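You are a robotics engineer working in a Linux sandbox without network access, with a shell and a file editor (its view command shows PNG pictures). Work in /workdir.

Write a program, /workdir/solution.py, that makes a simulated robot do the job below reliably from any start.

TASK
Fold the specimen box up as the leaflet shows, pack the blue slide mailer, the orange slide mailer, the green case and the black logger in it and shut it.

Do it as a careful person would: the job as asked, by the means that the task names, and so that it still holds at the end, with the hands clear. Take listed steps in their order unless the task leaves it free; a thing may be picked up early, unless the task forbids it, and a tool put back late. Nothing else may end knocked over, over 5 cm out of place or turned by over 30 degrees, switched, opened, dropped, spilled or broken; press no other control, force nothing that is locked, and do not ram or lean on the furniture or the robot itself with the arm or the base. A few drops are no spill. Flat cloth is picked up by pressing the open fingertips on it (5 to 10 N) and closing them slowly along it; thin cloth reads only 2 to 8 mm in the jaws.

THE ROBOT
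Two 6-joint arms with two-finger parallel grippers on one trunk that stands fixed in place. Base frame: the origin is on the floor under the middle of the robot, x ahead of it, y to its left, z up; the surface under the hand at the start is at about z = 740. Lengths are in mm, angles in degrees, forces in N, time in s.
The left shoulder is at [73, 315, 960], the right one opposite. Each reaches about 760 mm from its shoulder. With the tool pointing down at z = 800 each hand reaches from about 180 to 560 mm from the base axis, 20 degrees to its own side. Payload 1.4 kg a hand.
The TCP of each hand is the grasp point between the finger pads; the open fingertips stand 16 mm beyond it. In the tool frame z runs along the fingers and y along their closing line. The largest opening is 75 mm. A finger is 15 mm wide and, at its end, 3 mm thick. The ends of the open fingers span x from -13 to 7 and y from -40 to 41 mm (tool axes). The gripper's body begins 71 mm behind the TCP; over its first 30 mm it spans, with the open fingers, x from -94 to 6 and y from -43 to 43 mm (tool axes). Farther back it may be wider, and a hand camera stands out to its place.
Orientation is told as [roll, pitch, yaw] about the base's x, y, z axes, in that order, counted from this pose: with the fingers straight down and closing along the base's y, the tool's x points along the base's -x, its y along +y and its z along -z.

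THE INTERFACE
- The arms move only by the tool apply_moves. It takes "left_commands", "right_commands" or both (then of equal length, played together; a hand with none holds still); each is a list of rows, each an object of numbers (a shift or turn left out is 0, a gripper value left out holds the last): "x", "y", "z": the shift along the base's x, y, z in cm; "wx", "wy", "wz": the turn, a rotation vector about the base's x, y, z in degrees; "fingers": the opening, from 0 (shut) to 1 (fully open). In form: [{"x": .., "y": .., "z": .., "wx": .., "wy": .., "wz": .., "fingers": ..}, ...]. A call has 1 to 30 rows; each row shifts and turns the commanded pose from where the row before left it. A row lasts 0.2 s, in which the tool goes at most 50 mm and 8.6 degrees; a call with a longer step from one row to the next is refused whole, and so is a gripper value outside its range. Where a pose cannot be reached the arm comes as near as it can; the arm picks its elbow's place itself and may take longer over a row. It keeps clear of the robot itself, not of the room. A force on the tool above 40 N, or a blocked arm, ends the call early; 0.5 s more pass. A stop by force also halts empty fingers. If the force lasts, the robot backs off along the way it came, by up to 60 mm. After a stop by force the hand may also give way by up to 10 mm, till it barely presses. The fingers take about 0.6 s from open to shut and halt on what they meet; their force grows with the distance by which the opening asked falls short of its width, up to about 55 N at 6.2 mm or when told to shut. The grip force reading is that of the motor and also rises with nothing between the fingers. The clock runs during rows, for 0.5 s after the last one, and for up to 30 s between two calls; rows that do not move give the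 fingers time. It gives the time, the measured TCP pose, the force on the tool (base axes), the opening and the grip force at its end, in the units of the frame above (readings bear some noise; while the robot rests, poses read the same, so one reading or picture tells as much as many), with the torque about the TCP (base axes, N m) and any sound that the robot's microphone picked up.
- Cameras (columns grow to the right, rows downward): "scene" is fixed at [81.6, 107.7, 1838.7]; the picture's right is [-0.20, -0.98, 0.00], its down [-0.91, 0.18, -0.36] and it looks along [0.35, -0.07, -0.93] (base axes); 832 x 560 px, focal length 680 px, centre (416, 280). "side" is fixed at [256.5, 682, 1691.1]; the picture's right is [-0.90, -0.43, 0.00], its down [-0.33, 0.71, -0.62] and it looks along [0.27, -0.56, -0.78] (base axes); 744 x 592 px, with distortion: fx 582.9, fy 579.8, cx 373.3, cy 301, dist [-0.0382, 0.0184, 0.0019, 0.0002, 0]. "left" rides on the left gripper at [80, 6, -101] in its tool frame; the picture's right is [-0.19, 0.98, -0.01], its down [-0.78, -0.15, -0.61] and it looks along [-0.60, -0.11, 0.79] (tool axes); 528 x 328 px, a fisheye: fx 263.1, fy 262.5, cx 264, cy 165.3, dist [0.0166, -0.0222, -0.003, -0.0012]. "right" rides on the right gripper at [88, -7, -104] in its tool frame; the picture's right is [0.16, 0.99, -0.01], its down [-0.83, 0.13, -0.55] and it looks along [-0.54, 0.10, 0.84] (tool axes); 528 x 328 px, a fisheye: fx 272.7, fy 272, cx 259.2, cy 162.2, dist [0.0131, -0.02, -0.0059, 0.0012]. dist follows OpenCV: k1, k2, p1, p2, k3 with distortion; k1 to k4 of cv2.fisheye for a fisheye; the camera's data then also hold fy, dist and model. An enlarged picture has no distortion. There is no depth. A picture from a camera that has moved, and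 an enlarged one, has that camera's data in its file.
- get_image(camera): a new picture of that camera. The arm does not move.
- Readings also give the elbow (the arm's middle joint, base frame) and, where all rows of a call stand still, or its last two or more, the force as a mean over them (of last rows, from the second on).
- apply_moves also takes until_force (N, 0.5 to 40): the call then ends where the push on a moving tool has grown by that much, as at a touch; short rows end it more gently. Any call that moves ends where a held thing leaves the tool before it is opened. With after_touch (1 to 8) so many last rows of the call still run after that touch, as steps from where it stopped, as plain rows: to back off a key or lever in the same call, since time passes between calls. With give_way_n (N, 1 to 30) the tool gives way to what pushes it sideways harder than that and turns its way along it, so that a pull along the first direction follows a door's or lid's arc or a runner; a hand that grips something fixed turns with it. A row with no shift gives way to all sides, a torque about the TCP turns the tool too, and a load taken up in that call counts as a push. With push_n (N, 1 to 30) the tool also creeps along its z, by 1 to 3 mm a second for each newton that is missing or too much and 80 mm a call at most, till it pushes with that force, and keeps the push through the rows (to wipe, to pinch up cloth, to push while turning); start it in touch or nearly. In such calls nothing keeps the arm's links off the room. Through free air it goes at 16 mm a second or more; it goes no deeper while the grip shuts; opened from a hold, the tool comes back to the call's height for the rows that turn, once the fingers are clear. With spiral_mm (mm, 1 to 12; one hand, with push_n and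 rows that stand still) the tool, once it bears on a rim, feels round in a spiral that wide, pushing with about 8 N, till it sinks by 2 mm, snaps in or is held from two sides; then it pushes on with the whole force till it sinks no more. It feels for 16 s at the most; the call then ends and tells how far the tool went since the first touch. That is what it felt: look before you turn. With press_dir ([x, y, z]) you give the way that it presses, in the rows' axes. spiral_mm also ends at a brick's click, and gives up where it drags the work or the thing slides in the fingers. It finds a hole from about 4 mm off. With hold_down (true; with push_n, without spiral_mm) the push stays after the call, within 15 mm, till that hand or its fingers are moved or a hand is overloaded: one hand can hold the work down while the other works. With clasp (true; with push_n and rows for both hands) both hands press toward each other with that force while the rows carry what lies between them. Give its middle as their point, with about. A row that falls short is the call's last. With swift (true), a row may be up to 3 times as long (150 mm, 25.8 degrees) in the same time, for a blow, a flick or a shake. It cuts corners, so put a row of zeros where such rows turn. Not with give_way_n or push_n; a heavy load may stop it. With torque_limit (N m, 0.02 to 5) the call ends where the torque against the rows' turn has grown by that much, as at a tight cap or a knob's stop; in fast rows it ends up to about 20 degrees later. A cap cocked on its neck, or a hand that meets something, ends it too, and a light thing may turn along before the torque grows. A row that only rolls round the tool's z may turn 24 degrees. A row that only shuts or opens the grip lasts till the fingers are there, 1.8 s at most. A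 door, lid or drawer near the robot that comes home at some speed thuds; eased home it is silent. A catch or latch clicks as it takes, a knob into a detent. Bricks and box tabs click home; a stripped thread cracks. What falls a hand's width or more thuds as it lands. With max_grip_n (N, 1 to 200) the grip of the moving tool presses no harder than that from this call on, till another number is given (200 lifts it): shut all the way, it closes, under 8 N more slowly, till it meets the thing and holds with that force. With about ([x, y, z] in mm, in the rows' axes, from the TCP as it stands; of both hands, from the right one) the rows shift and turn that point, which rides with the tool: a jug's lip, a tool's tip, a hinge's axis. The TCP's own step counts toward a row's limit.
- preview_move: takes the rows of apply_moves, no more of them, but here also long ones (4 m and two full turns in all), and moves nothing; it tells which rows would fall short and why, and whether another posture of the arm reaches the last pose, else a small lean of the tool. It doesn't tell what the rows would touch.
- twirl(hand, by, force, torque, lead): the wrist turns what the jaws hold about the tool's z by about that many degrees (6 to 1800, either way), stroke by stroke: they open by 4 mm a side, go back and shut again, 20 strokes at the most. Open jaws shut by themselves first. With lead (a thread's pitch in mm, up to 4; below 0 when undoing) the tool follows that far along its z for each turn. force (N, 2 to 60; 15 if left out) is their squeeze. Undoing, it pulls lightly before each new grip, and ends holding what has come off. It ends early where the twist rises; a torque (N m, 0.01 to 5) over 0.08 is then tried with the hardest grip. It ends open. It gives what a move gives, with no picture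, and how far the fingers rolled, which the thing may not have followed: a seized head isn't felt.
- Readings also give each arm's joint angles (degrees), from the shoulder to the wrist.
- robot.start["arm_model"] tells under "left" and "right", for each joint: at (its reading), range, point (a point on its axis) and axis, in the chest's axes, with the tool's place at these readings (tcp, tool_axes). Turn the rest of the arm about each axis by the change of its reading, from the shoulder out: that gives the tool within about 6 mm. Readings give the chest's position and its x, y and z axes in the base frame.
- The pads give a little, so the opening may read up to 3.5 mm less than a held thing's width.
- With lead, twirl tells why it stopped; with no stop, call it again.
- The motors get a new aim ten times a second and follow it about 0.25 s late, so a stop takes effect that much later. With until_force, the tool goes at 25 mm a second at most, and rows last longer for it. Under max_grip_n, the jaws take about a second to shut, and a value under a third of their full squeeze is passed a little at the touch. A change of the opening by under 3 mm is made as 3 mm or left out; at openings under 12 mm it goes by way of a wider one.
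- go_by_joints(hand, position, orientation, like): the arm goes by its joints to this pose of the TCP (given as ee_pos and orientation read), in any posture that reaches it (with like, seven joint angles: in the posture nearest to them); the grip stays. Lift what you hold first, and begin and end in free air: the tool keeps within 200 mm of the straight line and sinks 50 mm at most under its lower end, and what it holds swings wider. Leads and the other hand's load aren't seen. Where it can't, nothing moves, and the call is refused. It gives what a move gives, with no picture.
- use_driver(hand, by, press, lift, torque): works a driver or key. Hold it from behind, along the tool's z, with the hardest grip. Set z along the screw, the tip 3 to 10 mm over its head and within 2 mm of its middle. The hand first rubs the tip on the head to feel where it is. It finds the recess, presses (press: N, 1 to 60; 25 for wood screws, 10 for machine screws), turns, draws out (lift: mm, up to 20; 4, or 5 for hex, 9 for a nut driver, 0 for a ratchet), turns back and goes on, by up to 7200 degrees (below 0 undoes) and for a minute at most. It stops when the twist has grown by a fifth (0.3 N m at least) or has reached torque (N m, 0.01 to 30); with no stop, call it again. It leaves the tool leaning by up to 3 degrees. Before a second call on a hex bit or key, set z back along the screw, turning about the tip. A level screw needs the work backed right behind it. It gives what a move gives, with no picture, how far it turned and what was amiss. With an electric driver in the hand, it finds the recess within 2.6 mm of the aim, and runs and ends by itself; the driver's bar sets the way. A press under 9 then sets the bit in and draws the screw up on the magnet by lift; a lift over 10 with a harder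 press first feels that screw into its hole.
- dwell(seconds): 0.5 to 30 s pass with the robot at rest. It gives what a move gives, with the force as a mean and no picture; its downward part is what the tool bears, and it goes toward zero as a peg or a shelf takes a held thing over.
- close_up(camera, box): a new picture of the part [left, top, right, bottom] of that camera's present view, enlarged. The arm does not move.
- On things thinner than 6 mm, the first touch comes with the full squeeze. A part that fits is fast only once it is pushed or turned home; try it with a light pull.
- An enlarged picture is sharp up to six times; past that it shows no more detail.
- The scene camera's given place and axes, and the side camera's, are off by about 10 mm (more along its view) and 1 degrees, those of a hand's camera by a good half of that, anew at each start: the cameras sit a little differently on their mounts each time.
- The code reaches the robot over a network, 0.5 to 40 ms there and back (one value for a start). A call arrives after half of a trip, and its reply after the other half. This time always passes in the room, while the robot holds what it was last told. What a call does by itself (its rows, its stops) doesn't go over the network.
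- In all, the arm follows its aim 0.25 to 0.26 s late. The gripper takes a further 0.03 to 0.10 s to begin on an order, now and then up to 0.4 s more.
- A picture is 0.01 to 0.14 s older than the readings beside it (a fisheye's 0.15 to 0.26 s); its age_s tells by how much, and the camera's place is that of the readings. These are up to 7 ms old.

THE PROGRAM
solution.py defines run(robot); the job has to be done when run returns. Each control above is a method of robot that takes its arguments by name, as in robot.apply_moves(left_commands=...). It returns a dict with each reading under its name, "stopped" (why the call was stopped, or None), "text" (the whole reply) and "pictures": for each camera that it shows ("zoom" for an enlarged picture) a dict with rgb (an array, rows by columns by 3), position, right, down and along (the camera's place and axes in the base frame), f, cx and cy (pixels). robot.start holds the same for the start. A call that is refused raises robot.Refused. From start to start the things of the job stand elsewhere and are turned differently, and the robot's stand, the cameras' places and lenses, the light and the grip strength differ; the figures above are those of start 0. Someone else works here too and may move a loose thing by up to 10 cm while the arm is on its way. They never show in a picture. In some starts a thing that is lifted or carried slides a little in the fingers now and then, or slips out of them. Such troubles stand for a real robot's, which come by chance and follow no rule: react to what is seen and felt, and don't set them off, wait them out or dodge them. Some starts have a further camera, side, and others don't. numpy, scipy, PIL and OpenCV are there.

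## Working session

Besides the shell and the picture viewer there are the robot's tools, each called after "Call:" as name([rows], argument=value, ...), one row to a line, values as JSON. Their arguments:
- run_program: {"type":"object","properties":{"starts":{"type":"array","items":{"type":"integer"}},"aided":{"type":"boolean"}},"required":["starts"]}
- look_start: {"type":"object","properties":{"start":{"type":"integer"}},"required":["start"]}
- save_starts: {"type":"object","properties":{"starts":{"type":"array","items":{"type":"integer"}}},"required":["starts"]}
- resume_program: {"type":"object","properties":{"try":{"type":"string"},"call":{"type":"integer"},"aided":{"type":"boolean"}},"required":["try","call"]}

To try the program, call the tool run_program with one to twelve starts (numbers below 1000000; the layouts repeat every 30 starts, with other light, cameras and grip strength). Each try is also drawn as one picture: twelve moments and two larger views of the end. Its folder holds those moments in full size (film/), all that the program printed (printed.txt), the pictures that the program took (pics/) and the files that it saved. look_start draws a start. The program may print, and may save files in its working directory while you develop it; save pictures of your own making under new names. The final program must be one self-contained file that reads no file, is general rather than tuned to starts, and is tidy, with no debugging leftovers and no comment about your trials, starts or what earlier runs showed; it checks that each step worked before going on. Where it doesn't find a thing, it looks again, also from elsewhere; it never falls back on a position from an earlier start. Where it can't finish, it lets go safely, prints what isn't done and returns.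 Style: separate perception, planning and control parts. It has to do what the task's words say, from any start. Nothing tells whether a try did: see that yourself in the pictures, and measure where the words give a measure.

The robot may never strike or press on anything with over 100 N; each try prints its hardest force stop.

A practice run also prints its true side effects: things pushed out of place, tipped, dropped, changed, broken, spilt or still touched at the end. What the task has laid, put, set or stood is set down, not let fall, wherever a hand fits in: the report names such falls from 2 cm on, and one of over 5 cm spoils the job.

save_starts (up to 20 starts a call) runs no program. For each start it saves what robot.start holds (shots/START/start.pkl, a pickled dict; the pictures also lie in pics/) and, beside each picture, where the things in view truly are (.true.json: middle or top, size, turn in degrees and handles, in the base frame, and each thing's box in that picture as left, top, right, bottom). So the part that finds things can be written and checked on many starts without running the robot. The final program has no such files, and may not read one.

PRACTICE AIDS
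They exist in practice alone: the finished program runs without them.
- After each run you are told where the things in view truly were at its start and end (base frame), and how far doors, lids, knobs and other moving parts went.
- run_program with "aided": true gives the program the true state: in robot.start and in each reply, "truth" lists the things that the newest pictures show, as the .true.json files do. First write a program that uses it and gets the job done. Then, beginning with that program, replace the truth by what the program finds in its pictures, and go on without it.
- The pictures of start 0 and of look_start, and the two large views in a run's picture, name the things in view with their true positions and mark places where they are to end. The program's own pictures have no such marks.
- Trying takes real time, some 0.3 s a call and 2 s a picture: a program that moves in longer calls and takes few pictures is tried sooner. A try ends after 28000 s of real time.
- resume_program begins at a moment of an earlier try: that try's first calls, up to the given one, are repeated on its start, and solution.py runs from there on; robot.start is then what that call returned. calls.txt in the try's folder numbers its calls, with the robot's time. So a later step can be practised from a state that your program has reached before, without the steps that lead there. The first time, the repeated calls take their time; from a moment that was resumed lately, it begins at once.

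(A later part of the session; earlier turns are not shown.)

```bash
cd /workdir && cat src/a_geometry.py src/e_control.py
```

```text
"""Folds the specimen box, packs the four items into it and shuts it.

Parts: geometry (arm and box models), perception, planning, control and the job itself.
Lengths are in mm, angles in degrees, forces in N.
"""
import copy
import re
from collections import namedtuple
from contextlib import suppress
from functools import partial

import cv2
import numpy as np
from scipy.ndimage import map_coordinates
from scipy.optimize import least_squares

# ======================================================================================
# Geometry: vectors, arm model
# ======================================================================================

HANDS = ('left', 'right')
SIDE = {'left': 1, 'right': -1}
U, V, W = np.eye(3)
TIP = np.array([0, 0, 17.0])                    # end of the shut fingers, tool frame
WRIST = np.array([-44.0, 0, -166.3])            # wrist centre, tool frame
UPPER_ARM, FOREARM, WRIST_LINK, ELBOW_CRANK = 264.0, 252.2, 74.0, 13.76
JOINT_LOW = np.array([-148, -88, 2, -88, 2, -118.0])
JOINT_HIGH = np.array([173, 118, 175, 88, 178, 118.0])
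JOINT_STIFFNESS = np.array([80, 80, 80, 10, 10, 10.0])      # N m / rad
FULL_OPENING = 75.0


class Trouble(Exception):
    """A step of the job did not work."""


def vec(*values):
    return np.array(values, float)


def unit(v):
    return np.asarray(v, float) / np.linalg.norm(v)


def cross(a, b):
    return np.array([a[1] * b[2] - a[2] * b[1], a[2] * b[0] - a[0] * b[2], a[0] * b[1] - a[1] * b[0]])


def sin(degrees):
    return np.sin(np.radians(degrees))


def cos(degrees):
    return np.cos(np.radians(degrees))


def heading(v):
    return np.degrees(np.arctan2(v[1], v[0]))


def wrap(degrees):
    return (degrees + 180) % 360 - 180


def rot(turn):
    """Rotation matrix of a rotation vector."""
    return cv2.Rodrigues(np.radians(np.asarray(turn, float)))[0]


def turn_of(R):
    """Rotation vector of a rotation matrix."""
    return np.degrees(cv2.Rodrigues(np.ascontiguousarray(R))[0].ravel())


def grid(*ranges):
    """All combinations of values, each given by its largest size and its step."""
    axes = [np.arange(-int(most / step), int(most / step) + 1) * step for most, step in ranges]
    return np.stack(np.meshgrid(*axes, indexing='ij'), -1).reshape(-1, len(axes)).astype(float)


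def steps(start, end, step):
    """Values after `start` up to `end`, about `step` apart."""
    return np.linspace(start, end, max(1, int(np.ceil(abs(end - start) / step))) + 1)[1:]


class Block(namedtuple('Block', 'middle half R')):
    """A thing that is near enough to a cuboid."""

    def skin(self):
        return self.middle + (grid((1, 0.5), (1, 1), (1, 1)) * self.half) @ self.R.T

    def distances(self, points):
        beyond = np.abs((points - self.middle) @ self.R) - self.half
        return np.linalg.norm(np.maximum(beyond, 0), axis=-1) + np.minimum(beyond.max(-1), 0)

    def gap(self, other):
        return min(self.distances(other.skin()).min(), other.distances(self.skin()).min())


def tool_axes(along, camera):
    """Tool orientation with the fingers along a direction and the camera toward another."""
    z = unit(along)
    x = unit(camera - z * (camera @ z))
    return np.stack([x, cross(z, x), z], 1)


def read_pose(reply, hand):
    roll, pitch, yaw = reply[hand + '_orientation']
    R = rot(yaw * W) @ rot(pitch * V) @ rot(roll * U) @ np.diag([-1.0, 1, -1])
    return np.array(reply[hand + '_ee_pos'], float), R


def shoulder(hand):
    return vec(60, 300 * SIDE[hand], 960)


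def inverse(hand, p, R):
    """Joint angles of a TCP pose, and how far the arm is from being stretched out."""
    s = SIDE[hand]
    d = p + R @ WRIST - shoulder(hand)
    azimuth = heading(d)
    out, across = vec(cos(azimuth), sin(azimuth), 0), vec(-sin(azimuth), cos(azimuth), 0)
    z = R[:, 2]
    pitch = (np.degrees(np.arctan2(z @ out, z[2])) + 30) % 360 - 30
    a, b = np.hypot(d[0], d[1]) - 20 - WRIST_LINK * sin(pitch), d[2] - WRIST_LINK * cos(pitch)
    span = np.hypot(a, b)
    bend = np.degrees(np.arccos(np.clip((span ** 2 - UPPER_ARM ** 2 - FOREARM ** 2) / (2 * UPPER_ARM * FOREARM), -1, 1)))
    q2 = np.degrees(np.arctan2(a, b) - np.arctan2(FOREARM * sin(bend), UPPER_ARM + FOREARM * cos(bend)))
    q3 = bend + ELBOW_CRANK
    q5 = 90 + s * np.degrees(np.arcsin(np.clip(z @ across, -1, 1)))
    t = R.T @ (sin(pitch) * W - cos(pitch) * out)
    q = vec(-s * azimuth, q2, q3, pitch - q2 - q3, q5, -s * np.degrees(np.arctan2(t[1], -t[0])))
    return q, UPPER_ARM + FOREARM - span


Chain = namedtuple('Chain', 'p R points axes')


def forward(hand, q):
    """TCP pose, and a point and the axis of every joint."""
    s = SIDE[hand]
    out = vec(cos(q[0]), -s * sin(q[0]), 0)
    across = cross(W, out)

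    def toward(pitch):
        return sin(pitch) * out + cos(pitch) * W

    pitch = q[1] + q[2] + q[3]
    root = shoulder(hand) + 20 * out
    elbow = root + UPPER_ARM * toward(q[1])
    cuff = elbow + FOREARM * toward(q[1] + q[2] - ELBOW_CRANK)
    wrist = cuff + WRIST_LINK * toward(pitch)
    z = sin(q[4]) * toward(pitch) - s * cos(q[4]) * across
    swing = toward(pitch - 90)
    x = -cos(q[5]) * swing + s * sin(q[5]) * cross(z, swing)
    R = np.stack([x, cross(z, x), z], 1)
    points = np.array([shoulder(hand), root, elbow, cuff, wrist, wrist])
    axes = np.array([-s * W, across, across, across, s * swing, -s * z])
    return Chain(wrist - R @ WRIST, R, points, axes)


class Aim(namedtuple('Aim', 'p R force torque')):
    """Where a tool truly is to be, and the force and torque (about the TCP) that it is to exert."""

    @staticmethod
    def of(point, R, at=TIP, force=(0, 0, 0)):
        """The tool's point `at` lies at `point` and exerts `force`."""
        force = np.asarray(force, float)
        return Aim(point - R @ at, R, force, cross(R @ at, force))

    def point(self, at=TIP):
        return self.p + self.R @ at

    def shifted(self, shift):
        return self._replace(p=self.p + shift)

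    def backed(self, distance):
        return self.pushing((0, 0, 0)).shifted(-distance * self.R[:, 2])

    def pushing(self, force, at=TIP):
        return Aim.of(self.point(at), self.R, at, force)

    def blend(self, other, k):
        R = rot(k * turn_of(other.R @ self.R.T)) @ self.R
        return Aim(self.p + k * (other.p - self.p), R, self.force + k * (other.force - self.force),
                   self.torque + k * (other.torque - self.torque))


def load_deflection(chain, aim):
    """How far the soft joints must be commanded past their place to exert the aim's load."""
    moments = np.cross(chain.p - chain.points, aim.force) + aim.torque
    return np.degrees((moments * chain.axes).sum(1) / 1000 / JOINT_STIFFNESS)


def compliance(chain):
    """How far the fingertips give for each newton, as a matrix."""
    levers = np.cross(chain.axes, chain.p + chain.R @ TIP - chain.points)
    return levers.T @ (levers / JOINT_STIFFNESS[:, None]) / 1000


class Kinematics:
    """Where an arm truly is for the joint angles that it reads.

    Its errors: joint zeros, shift and tilt of its foot, shift and turn of its camera, and sag.
    """

    DOUBTS = np.repeat([0.6, 2.3, 9, 3, 0.7, 4.5, 0.5, 0.03], [3, 3, 1, 2, 2, 3, 3, 1])

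    def __init__(self, hand, errors=np.zeros(18)):
        self.hand, self.zeros, self.sag = hand, errors[:6], 0.05 + errors[17]
        self.tilt = rot([*errors[9:11], 0])
        self.shift = errors[6:9] + shoulder(hand) - self.tilt @ shoulder(hand)
        self.camera_shift, self.camera_turn = errors[11:14], rot(errors[14:17])

    def droop(self, q):
        chain = forward(self.hand, q)
        return self.sag * load_deflection(chain, Aim.of(chain.p, chain.R, vec(-30, 0, -100), -8 * W))

    def forward(self, q):
        p, R, points, axes = forward(self.hand, q + self.zeros + self.droop(q + self.zeros))
        return Chain(self.tilt @ p + self.shift, self.tilt @ R, points @ self.tilt.T + self.shift, axes @ self.tilt.T)

    def inverse(self, aim):
        """The joint readings at an aim, and how much room they leave (below 0: out of reach)."""
        q, slack = inverse(self.hand, (aim.p - self.shift) @ self.tilt, self.tilt.T @ aim.R)
        q = q - self.zeros - self.droop(q)
        return q, min((q - JOINT_LOW).min(), (JOINT_HIGH - q).min(), slack / 2)

    def aim(self, q):
        return Aim.of(*self.forward(q)[:2], at=np.zeros(3))

    def camera(self, read, view):
        """The true axes and place of the hand's camera, from the read pose of the tool and the view as it was told."""
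        p, R = self.forward(inverse(self.hand, *read)[0])[:2]
        return R @ self.camera_turn @ read[1].T @ view.R, p + R @ ((view.t - read[0]) @ read[1] + self.camera_shift)


# ======================================================================================
# Geometry: box model
#
# Box frame: origin in the middle of the base, v toward the lid, w up, and u across, away from
# the robot in the working pose. The box is symmetric, so this frame may be a mirrored one.
# ======================================================================================

CARD = 1.5                                      # half the card's thickness
Panel = namedtuple('Panel', 'parent hinge out outline')
SLOTS = [np.array([(31.8, -77.2), (31.8, -72.5), (69, -72.5), (69, -77.2)]) * (s, 1) for s in (1, -1)]


def build_panels():
    def symmetric(*half):
        return np.array(list(half) + [(-u, v) for u, v in half[::-1]], float)

    panels = {
        'base': Panel(None, 0 * U, U, symmetric((91.5, -81.5), (91.5, 81.5))),
        'front': Panel('base', -81.55 * V, -V, symmetric((92.8, -132.6), (92.8, -87.5), (91.5, -81.5))),
        'ridge': Panel('front', -132.6 * V, -V, symmetric((88.1, -139.4), (88.4, -132.6))),
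        'inner': Panel('ridge', -139.4 * V, -V, symmetric(
            (32.7, -188.6), (35, -191.6), (65.7, -191.6), (68, -188.6), (85.5, -188.6), (88.1, -139.4))),
        'back': Panel('base', 81.55 * V, V, symmetric((91.5, 81.5), (91.4, 132.5))),
        'lid': Panel('back', 132.5 * V, V, symmetric((87.1, 132.5), (87.1, 139), (87.1, 279.2), (87.1, 285.5))),
        'flap': Panel('lid', 285.5 * V, V, symmetric((81, 285.5), (70.2, 328))),
    }
    side = np.array([(91.5, -78.1), (142.3, -78.1), (142.3, 78.1), (91.5, 78.1)])
    ear = np.array([(94.9, 78.1), (140.2, 78.1), (140.2, 117.5), (130.1, 137.2), (94.9, 137.2)])
    wing = np.array([(87.1, 139), (96.2, 141.6), (103.2, 146.3), (112, 155.4), (121.3, 169.7), (129.4, 186.2),
                     (129.4, 262), (87.1, 279.2)])
    for name, s in (('far', 1), ('near', -1)):
        panels[name + ' side'] = Panel('base', 91.5 * s * U, s * U, side * (s, 1))
        panels[name + ' front ear'] = Panel(name + ' side', vec(91.5 * s, -78.1, 0), -V, ear * (s, -1))
        panels[name + ' back ear'] = Panel(name + ' side', vec(91.5 * s, 78.1, 0), V, ear * (s, 1))
        panels[name + ' wing'] = Panel('lid', 87.1 * s * U, s * U, wing * (s, 1))
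    return panels


PANELS = build_panels()


class Box:
    """The pose of the box's base and the fold angle of every other panel."""

    def __init__(self, R, t, angles=None):
        self.R, self.t = R, t
        self.angles = dict.fromkeys(PANELS, 0.0) if angles is None else angles
        self._frames, self._blocks = {'base': (R, t)}, []

    def frame(self, name):
        """Map from the flat blank to the room for the points of a panel."""
        if name not in self._frames:
            panel = PANELS[name]
            R, t = self.frame(panel.parent)
            fold = rot(self.angles[name] * cross(panel.out, W))
            self._frames[name] = R @ fold, t + R @ (panel.hinge - fold @ panel.hinge)
        return self._frames[name]

    def frames(self):
        return tuple(map(np.array, zip(*map(self.frame, PANELS))))

    def point(self, flat, name='base'):
        R, t = self.frame(name)
        return np.asarray(flat, float) @ R.T + t

    def way(self, flat, name='base'):
        return np.asarray(flat, float) @ self.frame(name)[0].T

    def corners(self, name):
        return self.point(np.pad(PANELS[name].outline, ((0, 0), (0, 1))), name)

    def all_corners(self):
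        return np.vstack([self.corners(name) for name in PANELS])

    def block(self, name):
        low, high = PANELS[name].outline.min(0), PANELS[name].outline.max(0)
        return Block(self.point([*(low + high) / 2, 0], name), vec(*(high - low) / 2, CARD), self.frame(name)[0])

    def distances(self, points):
        if not self._blocks:
            self._blocks = [self.block(name) for name in PANELS]
        return np.min([block.distances(points) for block in self._blocks], axis=0)

    def local(self, point):
        return (point - self.t) @ self.R

    def folded(self, angles):
        return Box(self.R, self.t, {**self.angles, **angles})

    def moved(self, shift=0.0, turn=(0, 0, 0), about=None):
        """Turned about a point of the room (its own middle if none is given), then shifted."""
        about, R = self.t if about is None else about, rot(turn)
        return Box(R @ self.R, about + R @ (self.t - about) + shift, self.angles)

    def tipped(self, name, angle):
        """Turned about the crease of a panel that stays where it is, till that crease has this angle."""
        R, t = self.frame(name)
        flat = Box(np.eye(3), np.zeros(3), {**self.angles, name: angle})
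        R1, t1 = flat.frame(name)
        return Box(R @ R1.T, t - R @ R1.T @ t1, flat.angles)

    def rolled(self, angle):
        """Stood on the foot of one side wall, the far side (below 0: the near side) raised by an angle."""
        return self.moved(turn=angle * cross(self.way(U), W), about=self.point(vec(-93 * np.sign(angle), 0, -CARD)))

    def way_to(self, other):
        """The shift and the turn on the table that lead to another pose."""
        return (other.t - self.t) * vec(1, 1, 0), wrap(heading(other.R[:, 1]) - heading(self.R[:, 1]))

    def aim(self, point, along, camera, name='base', force=(0, 0, 0), at=TIP):
        """An aim told in the flat coordinates of a panel."""
        R = tool_axes(self.way(along, name), self.way(camera, name))
        return Aim.of(self.point(point, name), R, at, self.way(force, name))
# ======================================================================================
# Control
# ======================================================================================

FRICTION_LAG = vec(0.35, 0.3, 0.35, 0.35, 0.4, 0.3)     # how far each joint trails its command
COMMAND_LOW = JOINT_LOW + vec(0, 0, ELBOW_CRANK + 6, 0, 0, 0)    # the elbow is never sent straight
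ROW_SHIFT, ROW_TURN, ROWS_PER_CALL = 45.0, 8.0, 30
Command = namedtuple('Command', 'p R opening')


class Arm:
    """Turns true aims into commands for one soft, slightly misread arm."""

    def __init__(self, hand, reply):
        self.hand, self.model = hand, Kinematics(hand)
        self.opening, self.load = reply[hand + '_grip_width'], np.zeros((0, 3))
        self.rebase(reply)

    def rebase(self, reply):
        """Takes the place where the arm stands as its aim."""
        self.sent = read_pose(reply, self.hand)
        self.lead, self.extra = np.zeros(6), np.zeros(3)
        self.q = self.joints(reply)
        self.aim = self.model.aim(self.q)

    def remodel(self, model):
        self.model, self.aim = model, model.aim(self.q)

    def joints(self, reply):
        return inverse(self.hand, *read_pose(reply, self.hand))[0]

    def command(self, aim):
        """The commanded pose and opening that bring the tool to an aim."""
        q, room = self.model.inverse(aim)
        if room < 0:
            raise Trouble(f'the {self.hand} hand cannot reach {aim.point().round()}')
        self.lead = np.clip(self.lead + 1.5 * (q - self.q), -FRICTION_LAG, FRICTION_LAG)
        self.q, self.aim, chain = q, aim, self.model.forward(q)
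        bend = load_deflection(chain, aim) + load_deflection(chain, aim.pushing(self.extra))
        return Command(*forward(self.hand, np.clip(q + bend + self.lead, COMMAND_LOW, JOINT_HIGH))[:2], self.opening)

    def posture(self, q=None, opening=None):
        return Posture(self.model.forward(self.q if q is None else q), self.opening if opening is None else opening, self.load)


class Arms:
    """Moves both arms along aims and keeps the newest readings."""

    def __init__(self, robot):
        self.robot, self.reply = robot, robot.start
        self.arm = {hand: Arm(hand, self.reply) for hand in HANDS}
        self.clicks = 0                         # how many have been heard so far

    def call(self, control, **arguments):
        try:
            reply = getattr(self.robot, control)(**arguments)
        except self.robot.Refused as refusal:
            raise Trouble(f'{control} was refused: {refusal}') from refusal
        if 'left_ee_pos' in reply:
            self.reply = reply
        self.clicks += sum(line.count('click') for line in reply['text'].splitlines() if line.startswith('heard'))
        return reply

    def aim(self, hand):
        return self.arm[hand].aim

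    def where(self, hand):
        """Where the tool truly is."""
        return self.arm[hand].model.aim(self.arm[hand].joints(self.reply))

    def models(self):
        return {hand: arm.model for hand, arm in self.arm.items()}

    def postures(self):
        return [arm.posture(arm.joints(self.reply), self.width(hand)) for hand, arm in self.arm.items()]

    def width(self, hand):
        return self.reply[hand + '_grip_width']

    def force(self, hand):
        return np.array(self.reply[hand + '_contact_force'], float)

    def wait(self, seconds):
        while seconds > 0:
            self.call('dwell', seconds=float(np.clip(seconds, 0.5, 30)))
            seconds -= 30

    def grip(self, hand, opening, rest=4, **options):
        self.move({hand: []}, {hand: opening}, rest=rest, **options)

    def insist(self, hand, way, most, tolerance=2.0):
        """Pushes harder along a direction, by `most` at the most, till the fingertips are at their aim."""
        aim, extra = self.aim(hand), 0.0
        for _ in range(6):
            short = (aim.point() - self.where(hand).point()) @ way
            if short < tolerance or extra >= most:
                break
            extra = min(extra + 0.5 + 0.3 * short, most)
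            self.move({hand: [aim.pushing(aim.force + extra * way)]})
        return extra

    def settle(self, *hands, most=8.0, tolerance=2.0):
        """Finds the extra force that brings the fingertips to their aim. It stays on till `relax`."""
        for _ in range(4):
            misses = {hand: self.aim(hand).point() - self.where(hand).point() for hand in hands}
            if max(map(np.linalg.norm, misses.values())) < tolerance:
                break
            for hand, miss in misses.items():
                arm = self.arm[hand]
                arm.extra = arm.extra + np.linalg.solve(compliance(arm.model.forward(arm.q)), miss)
                arm.extra *= min(1, most / np.linalg.norm(arm.extra))
            self.move({hand: [self.aim(hand)] for hand in hands})

    def relax(self, *hands):
        for hand in hands:
            self.arm[hand].extra = np.zeros(3)

    def resync(self, hands=HANDS):
        """Makes the read pose the commanded one, which is not known exactly after a stop."""
        for hand in hands:
            reply = self.reply
            self.arm[hand].sent = read_pose(reply, hand)
            with suppress(Trouble):
                self.call('go_by_joints', hand=hand, position=list(reply[hand + '_ee_pos']),
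                          orientation=list(reply[hand + '_orientation']), like=list(reply[hand + '_joint angles']))

    def move(self, paths, openings=None, speed=100.0, turning=35.0, rest=1, **options):
        """Plays lists of aims, the hands' k-th aims together. An opening is a number, or a list with one per aim.

        Card that slides off a finger is no reason to stop; a load that leaves the fingers is.
        """
        before = {hand: dict(vars(self.arm[hand])) for hand in paths}
        try:
            plan = self._plan(paths, openings or {}, speed, turning)
        except Trouble:
            for hand, state in before.items():
                vars(self.arm[hand]).update(state)
            raise
        still = plan[-1] if plan else {hand: Command(*self.arm[hand].sent, self.arm[hand].opening) for hand in paths}
        self._play(plan + [still] * rest, any(len(self.arm[hand].load) for hand in paths), options)

    def _plan(self, paths, openings, speed, turning):
        plan, widths = [], {}
        for hand, width in openings.items():
            if np.ndim(width):
                widths[hand] = list(width)
            else:
                self.arm[hand].opening = width
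        for k in range(max(len(path) for path in paths.values())):
            legs = {hand: (self.aim(hand), path[k] if k < len(path) else self.aim(hand)) for hand, path in paths.items()}
            ramps = {hand: (self.arm[hand].opening, w[min(k, len(w) - 1)]) for hand, w in widths.items()}
            count = max(self._rows_needed(a, b, speed, turning) for a, b in legs.values())
            for part in np.arange(1, count + 1) / count:
                for hand, (a, b) in ramps.items():
                    self.arm[hand].opening = a + (b - a) * part
                plan.append(self._commands({hand: a.blend(b, part) for hand, (a, b) in legs.items()}))
        return plan

    def _commands(self, aims):
        return {hand: self.arm[hand].command(aim) for hand, aim in aims.items()}

    @staticmethod
    def _rows_needed(a, b, speed, turning):
        seconds = max(np.linalg.norm(b.point() - a.point()) / speed, np.linalg.norm(turn_of(b.R @ a.R.T)) / turning,
                      np.linalg.norm(b.force - a.force) / 15)
        return max(1, int(np.ceil(seconds / 0.2 - 0.1)))

    def _short_rows(self, plan):
        """The plan with steps put in wherever one is too long for a row."""
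        short, last = [], {hand: self.arm[hand].sent for hand in plan[0]}
        for commands in plan:
            legs = {hand: (c.p - last[hand][0], turn_of(c.R @ last[hand][1].T)) for hand, c in commands.items()}
            count = int(max(max(np.linalg.norm(shift) / ROW_SHIFT, np.linalg.norm(turn) / ROW_TURN)
                            for shift, turn in legs.values())) + 1
            for part in np.arange(1, count + 1) / count:
                short.append({hand: Command(last[hand][0] + part * shift, rot(part * turn) @ last[hand][1], commands[hand].opening)
                              for hand, (shift, turn) in legs.items()})
            last = commands
        return short

    def _row(self, hand, command):
        p, R = self.arm[hand].sent
        self.arm[hand].sent = command[:2]
        values = (*(command.p - p) / 10, *turn_of(command.R @ R.T), np.clip(command.opening / FULL_OPENING, 0, 1))
        return dict(zip(('x', 'y', 'z', 'wx', 'wy', 'wz', 'fingers'), map(float, values)))

    def _play(self, plan, laden, options):
        while plan:
            plan = self._short_rows(plan)
            part, hands = plan[:ROWS_PER_CALL], list(plan[0])
            rows = {hand + '_commands': [self._row(hand, commands[hand]) for commands in part] for hand in hands}
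            reply = self.call('apply_moves', **rows, **options)
            stop = reply['stopped'] or ''
            if 'held thing left' in stop and not laden:
                idle = {hand: Command(*arm.sent, arm.opening) for hand, arm in self.arm.items()}
                row = re.search(r'row (\d+)', stop)
                done = min(int(row.group(1)) if row else len(part), len(plan) - 1)
                plan = [{**idle, **commands} for commands in plan[done:]]
                self.resync()
            elif stop or 'out of reach' in reply['text']:
                for hand in HANDS if stop else hands:
                    self.arm[hand].rebase(reply)
                    self.resync([hand])
                raise Trouble('a move ended early: ' + (stop or 'out of reach'))
            else:
                plan = plan[ROWS_PER_CALL:]
```

```bash
cd /workdir && cat src/g_folding.py src/f2_hands.py
```

```text
# ======================================================================================
# The job: folding
# ======================================================================================

WALL_UP, EAR_IN, BACK_UP, WING_IN, FLAP_IN = 81, 78, 25, 82, 38    # the least angles that these creases must keep


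class Folder:
    """Folds the box. `lid` and `front` name the hands on those sides of it."""

    def __init__(self, hands, eyes):
        self.hands, self.arms, self.room, self.eyes = hands, hands.arms, hands.room, eyes
        self.home = working_pose(self.room)
        self.lid, self.front = HANDS[::int(self.home.R[1, 1])]

    def angle(self, name):
        return self.room.box.angles[name]

    def pressing(self, hand, point, lean=25):
        """Fingertips on the card at a flat point, the hand leaning to its own end of the box."""
        end = V if hand == self.lid else -V
        return self.room.box.aim(point + CARD * W, leaning(-W, end, lean), end)

    def is_placed(self):
        shift, turn = self.room.box.way_to(self.home)
        return np.linalg.norm(shift * vec(1, 0.6, 0)) < 10 and abs(turn) < 3

    def drag(self):
        """Both hands press on the blank and slide it toward the working pose."""
        hands, box = self.hands, self.room.box
        ways = (on_the_way(box, *stroke, 8) for stroke in drag_strokes(self.room, box, self.home))
        for states in ways:
            spots = drag_spots(self.room, self.arms.models(), states)
            if spots:
                break
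        else:
            raise Trouble('the hands cannot reach the blank')
        points = {hand: [state.point(spot) for state in states] for hand, spot in spots.items()}
        for hand, path in points.items():
            hands.travel(hand, touching(hand, path[0] + 45 * W), 0)
        self.arms.move({hand: [touching(hand, path[0] + 6 * W), touching(hand, path[0], -8 * W)]
                        + [touching(hand, b, 3.5 * unit(b - a) - 8 * W) for a, b in zip(path, path[1:])]
                        for hand, path in points.items()}, speed=60, rest=2)
        self.arms.move({hand: [self.arms.where(hand)] for hand in HANDS})
        hands.lift_off(*HANDS)
        self.room.box = states[-1]
        hands.park(*HANDS)

    def fold_sides(self):
        """Does what is still missing of the two side walls."""
        hands = self.hands
        if self.angle('near side') < 25:
            self.raise_blank()
            self.lower_blank()
            self.crease_near_wall()
        elif self.angle('near side') < WALL_UP:
            self.hold_near_wall(0)
            self.crease_near_wall()
        if self.angle('far side') < WALL_UP:
            self.hold_near_wall(0)
            self.crease_far_wall()
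        hands.park(*HANDS)

    def sides_are_up(self):
        return min(self.angle('near side'), self.angle('far side')) >= WALL_UP

    def hold_near_wall(self, v):
        if self.lid not in self.hands.grips:
            opening = 45 if self.angle('near side') > 75 else FULL_OPENING
            self.hands.pinch(self.lid, wall_grip('near side', 1, 22, v), self.room.box.folded({'near side': 87}), opening)

    def raise_blank(self):
        """Holds the far side wall down and tips the rest up by its near edge, till the near wall can be pinched."""
        hands, box, hand = self.hands, self.room.box, self.lid
        hands.press(self.front, self.pressing(self.front, vec(124, 0, 0), 35), 20)

        def opening_at(angle):
            return np.interp(angle, (25, 55), (FULL_OPENING, 30))

        def pad_at(angle, overlap=0.0, push=0.0, lift=0.0, gap=0.0):
            edge = box.tipped('far side', angle).point(vec(-142.3, 5, -CARD), 'near side')
            lean = np.interp(angle, (5, 40), (20, 30))
            R = tool_axes(box.way(leaning(leaning(-W, -U, 6), V, lean)), box.way(V))
            at = TIP + vec(6, -np.sign(R[:, 1] @ box.way(U)) * opening_at(angle) / 2, 0)
            return Aim.of(edge + overlap * R[:, 2] - gap * box.way(U), R, at, box.way(vec(push, 0, lift)))

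        hands.travel(hand, pad_at(0, -50, gap=14), FULL_OPENING)
        self.arms.move({hand: [pad_at(0, -5, gap=14), pad_at(0, 1, 0, -2.5, gap=14), pad_at(0, 1, 2, -2.5), pad_at(0, 1, 7, -2)]}, speed=40)
        angles = np.r_[steps(0, 20, 2), steps(20, 59, 3)]
        path = [pad_at(a, np.interp(a, (25, 55), (1, 25)), np.interp(a, (10, 20, 30), (6, 4.5, 3.5)),
                       np.interp(a, (0, 10, 25, 45), (0, 1.3, 0.8, -1.2))) for a in angles]
        for part in (slice(0, 14), slice(14, 99)):
            self.arms.move({hand: path[part]}, {hand: opening_at(angles[part])})
            self.eyes.note('lift')
        shut = path[-1].shifted(-15 * box.way(U))
        self.arms.move({hand: [path[-1].blend(shut, k) for k in steps(0, 1, 0.25)]}, {hand: 30 * steps(1, 0, 0.25)}, rest=3)
        if self.arms.width(hand) < 0.8:
            raise Trouble('the blank slipped off the finger')
        self.arms.wait(15)
        self.room.box, hands.grips[hand] = propped(box, self.arms.where(hand))
        self.eyes.note('pinched')

    def lower_blank(self):
        hands, box = self.hands, self.room.box
        tipped, bent = box.angles['far side'], box.angles['near side']
        rest = springs_back_to(tipped, 15)
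        hands.carry([box.tipped('far side', a).folded({'near side': bent + tipped - a}) for a in steps(tipped, rest, 4)])
        hands.lift_off(self.front)
        hands.park(self.front)
        flat = box.tipped('far side', 0).folded({'far side': rest})
        hands.carry([flat.rolled(-a).folded({'near side': bent + tipped - a}) for a in steps(rest, 0, 4)])

    def crease_near_wall(self):
        hands = self.hands
        self.centre(22)
        self.eyes.note('down')
        hands.fold({'near side': 149})
        self.eyes.note('over')
        hands.crease('near side', 149, 30)
        self.centre()
        self.eyes.note('near')

    def centre(self, turn=0.0, ahead=0.0):
        """Slides the held box to the working pose; `turn` brings the lid toward the robot."""
        self.hands.slide(self.home.moved(ahead * U, turn * SIDE[self.lid] * W))

    def crease_far_wall(self):
        hands = self.hands
        self.eyes.see('near side', 'far side')
        hands.pinch(self.front, wall_grip('far side', -1, 24, depth=20), self.room.box.folded({'far side': 88}))
        hands.park(self.lid)
        self.centre()
        self.eyes.note('far pinched')
        hands.fold({'far side': 149})
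        self.eyes.note('over')
        hands.crease('far side', 149, 30)
        hands.release(self.front, standoff=35)
        self.eyes.note('far')

    def open_ears(self, end):
        return [name for name in (f'near {end} ear', f'far {end} ear') if self.angle(name) < EAR_IN]

    def fold_ears(self, end):
        hands = self.hands
        worker, holder, v = (self.front, self.lid, 200) if end == 'front' else (self.lid, self.front, -165)
        hands.press(holder, self.pressing(holder, v * V, 25), 10)
        for name in self.open_ears(end):
            self.eyes.see()
            pinched = self.room.box.folded({name: max(15, self.angle(name)), PANELS[name].parent: 87})
            hands.pinch(worker, ear_grip(name, 8), pinched, opening=65, standoff=35)
            hands.crease(name, 158, 14)
            hands.release(worker, 20, 35)
            self.eyes.note('ear done')
        hands.lift_off(holder)
        hands.park(worker, holder)

    def fold_front(self):
        if self.angle('front') < 30:
            self.raise_front()
        self.roll_front()
        self.lock_front()

    def front_is_locked(self):
        return self.angle('front') > 80 and self.angle('ridge') + self.angle('inner') > 165

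    def raise_front(self):
        """Lifts the front end by the near wall, so that the inner wall can be pinched, and stands the front up."""
        hands = self.hands
        self.hold_near_wall(35)
        self.centre()
        flat = self.room.box
        hands.carry([flat.tipped('back', a) for a in steps(0, 20, 4)])
        self.eyes.note('pitched')
        hands.pinch(self.front, Grip('inner', vec(15, -165, 0), V, -U), self.room.box.folded({'front': 28}))
        self.eyes.note('inner pinched')
        hands.carry([flat.tipped('back', a).folded({'front': 48 - a}) for a in steps(20, 0, 4)])
        hands.fold({'front': 90})
        self.eyes.note('front up')
        hands.crease('front', 90, 8)
        hands.release(self.front, 40, 45)
        hands.park(self.lid, self.front)
        self.eyes.see('front')

    def roll_front(self):
        """One finger rolls the inner wall over the ears while the other backs the front wall; then they squeeze."""
        hands, hand = self.hands, self.front
        hands.press(self.lid, self.pressing(self.lid, 55 * V, 42), 20)
        box = self.room.box

        def straddle(front, rolled, gap=0.0, extra=0.0):
            ridge = min(0.82 * rolled, 97)
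            state = box.folded({'front': front, 'ridge': ridge, 'inner': rolled - ridge})
            inward = state.way(W, 'inner')
            point = state.point(vec(0, np.interp(rolled, (0, 90), (-172, -180)), -CARD), 'inner') - gap * inward
            R = tool_axes(box.way(leaning(-W, -V, np.interp(rolled, (70, 140), (25, 2)))), box.way(-U))
            across = R[:, 1] @ box.way(V)
            backing = np.interp(rolled, (90, 115), (-89, -83))
            opening = 56 if rolled < 90 else (box.local(point)[1] - backing) / abs(across)
            at = TIP + np.sign(across) * (opening / 2 + np.interp(rolled, (60, 90), (3, 0))) * V
            push = np.interp(rolled, (0, 15, 90), (0 if gap else 1, 4, 6)) * inward
            if rolled > 75:
                push = box.way(vec(0, np.interp(rolled, (95, 115), (1.5, 3)), -np.interp(rolled, (95, 125), (6, 8)) - extra))
            return Aim.of(point, R, at, push), opening

        def play(moves):
            self.arms.move({hand: [aim for aim, _ in moves]}, {hand: [opening for _, opening in moves]}, speed=50)

        rest = box.angles['front']
        behind = straddle(rest, 0, 18)[0]
        outside = behind.shifted(-35 * box.way(V))
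        hands.travel(hand, outside.shifted(40 * W), 56)
        self.arms.move({hand: [outside, behind]})
        play([straddle(a, 0) for a in steps(rest, 90, 6)] + [straddle(90, a) for a in steps(0, 112, 7)])
        extra = 0.0
        for rolled in (124, 134, 144, 154):
            play([straddle(90, rolled, extra=extra)])
            extra += self.arms.insist(hand, -W, 10 - extra)
            self.eyes.note(f'rolling {extra}', box.point(-60 * V), 110)
        self.room.box = box = box.folded({'front': 90, 'ridge': 90, 'inner': 90})
        grip = Grip('front', vec(0, -81.55 - 12, 3.4), V, -U)
        start, opening = self.arms.aim(hand), self.arms.arm[hand].opening
        self.arms.move({hand: [start.blend(grip.on(box), k) for k in steps(0, 1, 0.15)]},
                       {hand: 10 + (opening - 10) * steps(1, 0, 0.15)})
        hands.grips[hand] = grip

    def lock_front(self):
        """Squeezes the double wall flat and leans the hand, so that its inner pad drives the tabs into the slots."""
        hands, arms, hand, box = self.hands, self.arms, self.front, self.room.box
        grip = hands.grips[hand]._replace(point=vec(0, -81.55 - 15, 3.4))
        clicks = arms.clicks
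        for attempt in range(4):
            arms.grip(hand, 0, rest=5, max_grip_n=200)
            if arms.width(hand) > 9.5:
                arms.wait(15)
            self.eyes.note('squeezed', box.point(-60 * V), 110)
            arms.grip(hand, 14, rest=3)
            arms.move({hand: [grip.on(box)]})
            arms.grip(hand, 0, rest=7, max_grip_n=22 + 5 * attempt)
            arms.move({hand: [grip._replace(along=leaning(V, W, lean)).on(box, -5 * W) for lean in (8, 15, 22)]}, turning=20, rest=3)
            self.eyes.note('leaned', box.point(-60 * V), 110)
            arms.move({hand: [grip.on(box)]})
            if arms.clicks > clicks:
                break
        arms.grip(hand, 45, max_grip_n=200)
        hands.release(hand, 45, 60)
        self.room.box = box.folded({'near side': 90, 'far side': 90})
        hands.lift_off(self.lid)
        hands.park(self.lid, hand)

    def raise_back(self):
        """Stands the tray on its back wall, which the table holds flat, and sets it down again with the lid raised."""
        hands, hand = self.hands, self.lid
        hands.pinch(hand, Grip('front', FRONT_GRIP.point + 20 * U, leaning(V, -U, 15), -U), opening=45, standoff=45)
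        self.centre()
        flat, grip = self.room.box, hands.grips[hand]

        def standing(angle, force):
            box = flat.moved(U * angle / 4).tipped('back', angle)
            aim = grip.on(box)
            return aim.pushing(-force * W, (box.point(125 * V, 'back') - aim.p) @ aim.R)

        rest = springs_back_to(90, 20)
        self.arms.move({hand: [standing(a, 0.12 * a) for a in steps(0, 88, 6)]})
        self.room.box = flat.tipped('back', 88)
        self.eyes.note('standing', flat.point(100 * V), 200)
        self.arms.wait(20)
        self.arms.move({hand: [standing(a, np.interp(a, (rest, 88), (0, 10))) for a in steps(88, 0, 6)]})
        self.room.box = flat.folded({'back': rest})
        hands.release(hand, 45, 55)
        hands.park(hand)
        self.eyes.note('lid raised', flat.point(100 * V), 200)

    def back_is_raised(self):
        return self.angle('back') > BACK_UP

    def hold_front_wall(self):
        if self.front not in self.hands.grips:
            self.hands.pinch(self.front, FRONT_GRIP, opening=45, standoff=45)

    def crease_wing(self, side):
        """The holding hand turns the tray so that the other can follow the wing all the way."""
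        hands, name = self.hands, side + ' wing'
        self.hold_front_wall()
        self.centre(*{'near': (5, 15), 'far': (24, 0)}[side])
        self.eyes.see()
        hands.pinch(self.lid, wing_grip(name), self.room.box.folded({name: 50}), standoff=45)
        self.eyes.note('wing pinched', self.room.box.point(150 * V + 80 * W))
        hands.fold({name: 156})
        self.eyes.note('wing', self.room.box.point(150 * V + 80 * W))
        hands.crease(name, 156, 30)
        hands.release(self.lid, 30, 50)
        hands.park(self.lid)
        self.eyes.note('wing done', self.room.box.point(150 * V + 80 * W))

    def crease_flap(self):
        """With the flap between the fingers, gives the lid's crease and the flap's their first bend."""
        hands = self.hands
        self.hold_front_wall()
        self.centre(-15, 20)
        self.eyes.see()
        box = self.room.box
        hands.pinch(self.lid, FLAP_GRIP, opening=60, standoff=40)
        back = box.angles['back']
        hands.fold({'back': back + 2, 'lid': 98 - back, 'flap': 3})
        self.eyes.note('lid', self.room.box.point(150 * V + 80 * W))
        self.arms.wait(5)
        lid = springs_back_to(98 - back, 5)
        hands.fold({'back': back - 6, 'lid': lid - 4, 'flap': 20})
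        hands.fold({'flap': 92})
        self.eyes.note('flap', self.room.box.point(150 * V + 80 * W))
        hands.fold({'back': back, 'lid': lid, 'flap': springs_back_to(92)})
        hands.release(self.lid, 30, 60)
        hands.park(self.lid)
        self.centre(ahead=max(0, 105 - self.room.inside_edge(self.home.t)))
        hands.release(self.front, 35, 50)
        hands.park(self.front)
        self.eyes.note('flap done', self.room.box.point(150 * V + 80 * W))

    def lower_lid(self):
        """One hand stops the tray; the other pushes the back wall up with one finger and the lid over with the other."""
        hands, arms, hand = self.hands, self.arms, self.lid
        self.eyes.see()
        box = self.room.box
        steady = box.aim(vec(0, -85, 42), leaning(-W, -V, 42), -U)
        hands.travel(self.front, steady.backed(40), 0)
        arms.move({self.front: [steady]}, speed=50)
        back, lid = box.angles['back'], max(box.angles['lid'], 10)
        start, opening = behind_lid(box.folded({'lid': lid}), 12, 0)
        hands.travel(hand, start.backed(120), opening)
        arms.move({hand: [start.backed(10)]}, speed=70)
        stages = np.array([(back, lid, 12, 0), (90, lid, 12, 6), (90, 48, 45, 4), (90, 62, 62, 3), (88, 66, 62, 0)])
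        for a, b in zip(stages, stages[1:]):
            states = a + (b - a) * steps(0, 1, 0.2)[:, None]
            moves = [behind_lid(box.folded({'back': back, 'lid': lid}), *rest) for back, lid, *rest in states]
            arms.move({hand: [aim for aim, _ in moves], self.front: [steady.pushing(-V * aim.force) for aim, _ in moves]},
                      {hand: [opening for _, opening in moves]}, speed=40)
            self.room.box = box.folded({'back': b[0], 'lid': b[1]})
            self.eyes.note('lowering', box.point(80 * W))
        arms.move({self.front: [steady, steady.shifted(box.way(vec(0, -50, 20)))]})

    def tuck_flap(self):
        """A finger pushes the flap's edge in over the front wall and guides it while the other hand lowers the lid."""
        hands, arms, hand = self.hands, self.arms, self.front
        self.eyes.see()
        box = self.room.box
        edge = box.local(box.point(328 * V, 'flap'))

        def guide(v, height, push=0.0, lift=0.0):
            return box.aim(vec(0, v, height), leaning(-W, -V, 14), -U, force=vec(0, push, lift))

        def both(*moves):
            behind = [behind_lid(box.folded({'back': 90, 'lid': lid}), 68, aim.force @ box.way(V), down) for aim, lid, down in moves]
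            arms.move({hand: [aim for aim, _, _ in moves], self.lid: [aim for aim, _ in behind]},
                      {self.lid: [opening for _, opening in behind]}, speed=30)

        low = edge[2] - 18
        hands.travel(hand, guide(edge[1] - 30, low), 0)
        both((guide(edge[1] - 2, low), 62, 1), (guide(-80, (low + 58) / 2 - 5, 3), 65, 2), (guide(-68, 59, 3), 70, 3))
        self.eyes.note('flap in', box.point(60 * W))
        for down in (6, 9, 12, 15, 18):
            both((guide(-68, 59, 3, 0.25 * down - 1), 80, down))
            arms.settle(hand, most=4, tolerance=4)
            self.eyes.note(f'tucking {arms.arm[hand].extra.round(1)}', box.point(60 * W))
            if arms.where(self.lid).point()[2] < arms.aim(self.lid).point()[2] + 3:
                break
        arms.relax(hand)
        both((guide(-100, 62), 84, 6))
        self.eyes.note('free', box.point(60 * W))
        top = guide(-50, 53)
        arms.move({hand: [guide(-100, 105), guide(-50, 105), top.pushing(-4 * W), top.pushing(-12 * W)]}, speed=50)
        self.room.box = box.folded({'back': 90, 'lid': 90, 'flap': 90})
        self.eyes.note('shut', box.point(60 * W))
        arms.move({self.lid: [arms.aim(self.lid).backed(130)]})
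        arms.wait(20)
        hands.lift_off(hand, height=80)
        hands.park(hand, self.lid)
        arms.wait(10)

    def shut(self):
        self.lower_lid()
        self.tuck_flap()

    def is_shut(self):
        return self.angle('back') + self.angle('lid') > 174
class Hands:
    """The basic acts of the two hands on the box."""

    def __init__(self, arms, room):
        self.arms, self.room = arms, room
        self.grips = {}                         # hand: its grip on the box

    def travel(self, hand, aim, opening=None):
        """Through free air to an aim."""
        arm, other = self.arms.arm[hand], self.arms.arm[HANDS[hand == 'left']].posture()
        opening = arm.opening if opening is None else opening
        goal, reach = arm.model.inverse(aim)
        if np.abs(goal - arm.q).max() < 0.05 and opening == arm.opening:
            return
        path = free_path(arm.model, arm.q, goal, lambda q: self.room.gaps(arm.posture(q, max(opening, arm.opening)), other)) if reach >= 0 else None
        if path is None:
            raise Trouble(f'the {hand} hand has no way to {aim.point().round()}')
        self.arms.relax(hand)
        self.arms.move({hand: [arm.model.aim(q) for q in path]}, {hand: opening}, speed=140 if len(arm.load) else 220, turning=45)

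    def park(self, *hands, wide=False):
        for hand in hands:
            if hand in self.grips:
                self.release(hand)
            self.travel(hand, parked(hand, wide))

    def let_go(self):
        """Takes all force off, opens the fingers and withdraws both hands."""
        arms = self.arms
        for hand in HANDS:
            arms.relax(hand)
            opening = min(max(arms.arm[hand].opening, arms.width(hand) + 24), FULL_OPENING)
            for act in (lambda: arms.move({hand: [arms.where(hand)]}, speed=50),
                        lambda: arms.grip(hand, opening if arms.width(hand) > 1 else 0, max_grip_n=200)):
                with suppress(Trouble):
                    act()
            arms.arm[hand].load = np.zeros((0, 3))
        self.grips.clear()
        for hand in HANDS:
            with suppress(Trouble):
                if arms.arm[hand].posture().gap_to(self.room.box) < 15:
                    arms.move({hand: [arms.aim(hand).backed(40)]}, speed=60)
        for hand in 2 * HANDS:
            with suppress(Trouble):
                self.park(hand)

    def press(self, hand, aim, force):
        """Sets the shut fingertips down and presses."""
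        self.travel(hand, aim.shifted(45 * W), 0)
        self.arms.move({hand: [aim.shifted(6 * W), aim.pushing(-force * W)]}, speed=60)

    def lift_off(self, *hands, height=50):
        self.arms.relax(*hands)
        eased = {hand: self.arms.aim(hand).pushing(0 * W) for hand in hands}
        self.arms.move({hand: [aim, aim.shifted(height * W)] for hand, aim in eased.items()})

    def pinch(self, hand, grip, folded=None, opening=FULL_OPENING, standoff=50):
        """Takes a panel between the fingers. With `folded`, shutting them also brings the box to that state."""
        box = self.room.box
        folded = box if folded is None else folded
        aim = grip.on(folded)
        across, panel = aim.R[:, 1], PANELS[grip.panel]
        outward = PANELS[panel.parent].out if grip.panel.endswith(' ear') else panel.out
        edge = grip.point + ((panel.outline @ outward[:2]).max() - grip.point @ outward) * outward
        swing = box.point(edge, grip.panel) - folded.point(edge, grip.panel)
        room = max(opening / 2 - 11, 0)
        around = aim.shifted(swing - np.clip(swing @ across, -room, room) * across)
        self.travel(hand, around.backed(standoff), opening)
        self.arms.move({hand: [around]}, speed=70)
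        self.arms.move({hand: [around.blend(aim, k) for k in steps(0, 1, 0.2)]}, {hand: opening * steps(1, 0, 0.2)}, rest=4)
        if self.arms.width(hand) < 0.8:
            raise Trouble(f'the {hand} hand missed the {grip.panel}')
        dragged = (self.arms.where(hand).point() - aim.point()) @ folded.frame(grip.panel)[0]
        self.grips[hand], self.room.box = grip._replace(point=grip.point + dragged * vec(1, 1, 0)), folded

    def carry(self, boxes, **pace):
        """Brings the box through these states with the hands that hold it."""
        self.arms.move({hand: [grip.on(box) for box in boxes] for hand, grip in self.grips.items()}, **pace)
        self.room.box = boxes[-1]

    def slide(self, pose):
        """Slides the held box over the table."""
        self.carry(on_the_way(self.room.box, *self.room.box.way_to(pose), 5)[1:], speed=70)

    def fold(self, angles):
        """Turns creases to these angles by a pinched panel."""
        box = self.room.box
        turns = {name: angle - box.angles[name] for name, angle in angles.items()}
        parts = steps(0, 1, 6 / max(6, *map(abs, turns.values())))
        self.carry([box.folded({name: box.angles[name] + k * turn for name, turn in turns.items()}) for k in parts])

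    def crease(self, name, angle, seconds):
        """Holds a pinched panel folded too far, so that it keeps the fold, and eases it back."""
        self.fold({name: angle})
        self.arms.wait(seconds)
        self.fold({name: springs_back_to(angle, seconds)})

    def release(self, hand, opening=30, standoff=55):
        del self.grips[hand]
        self.arms.grip(hand, opening, rest=3)
        self.arms.move({hand: [self.arms.aim(hand).backed(standoff)]})
```

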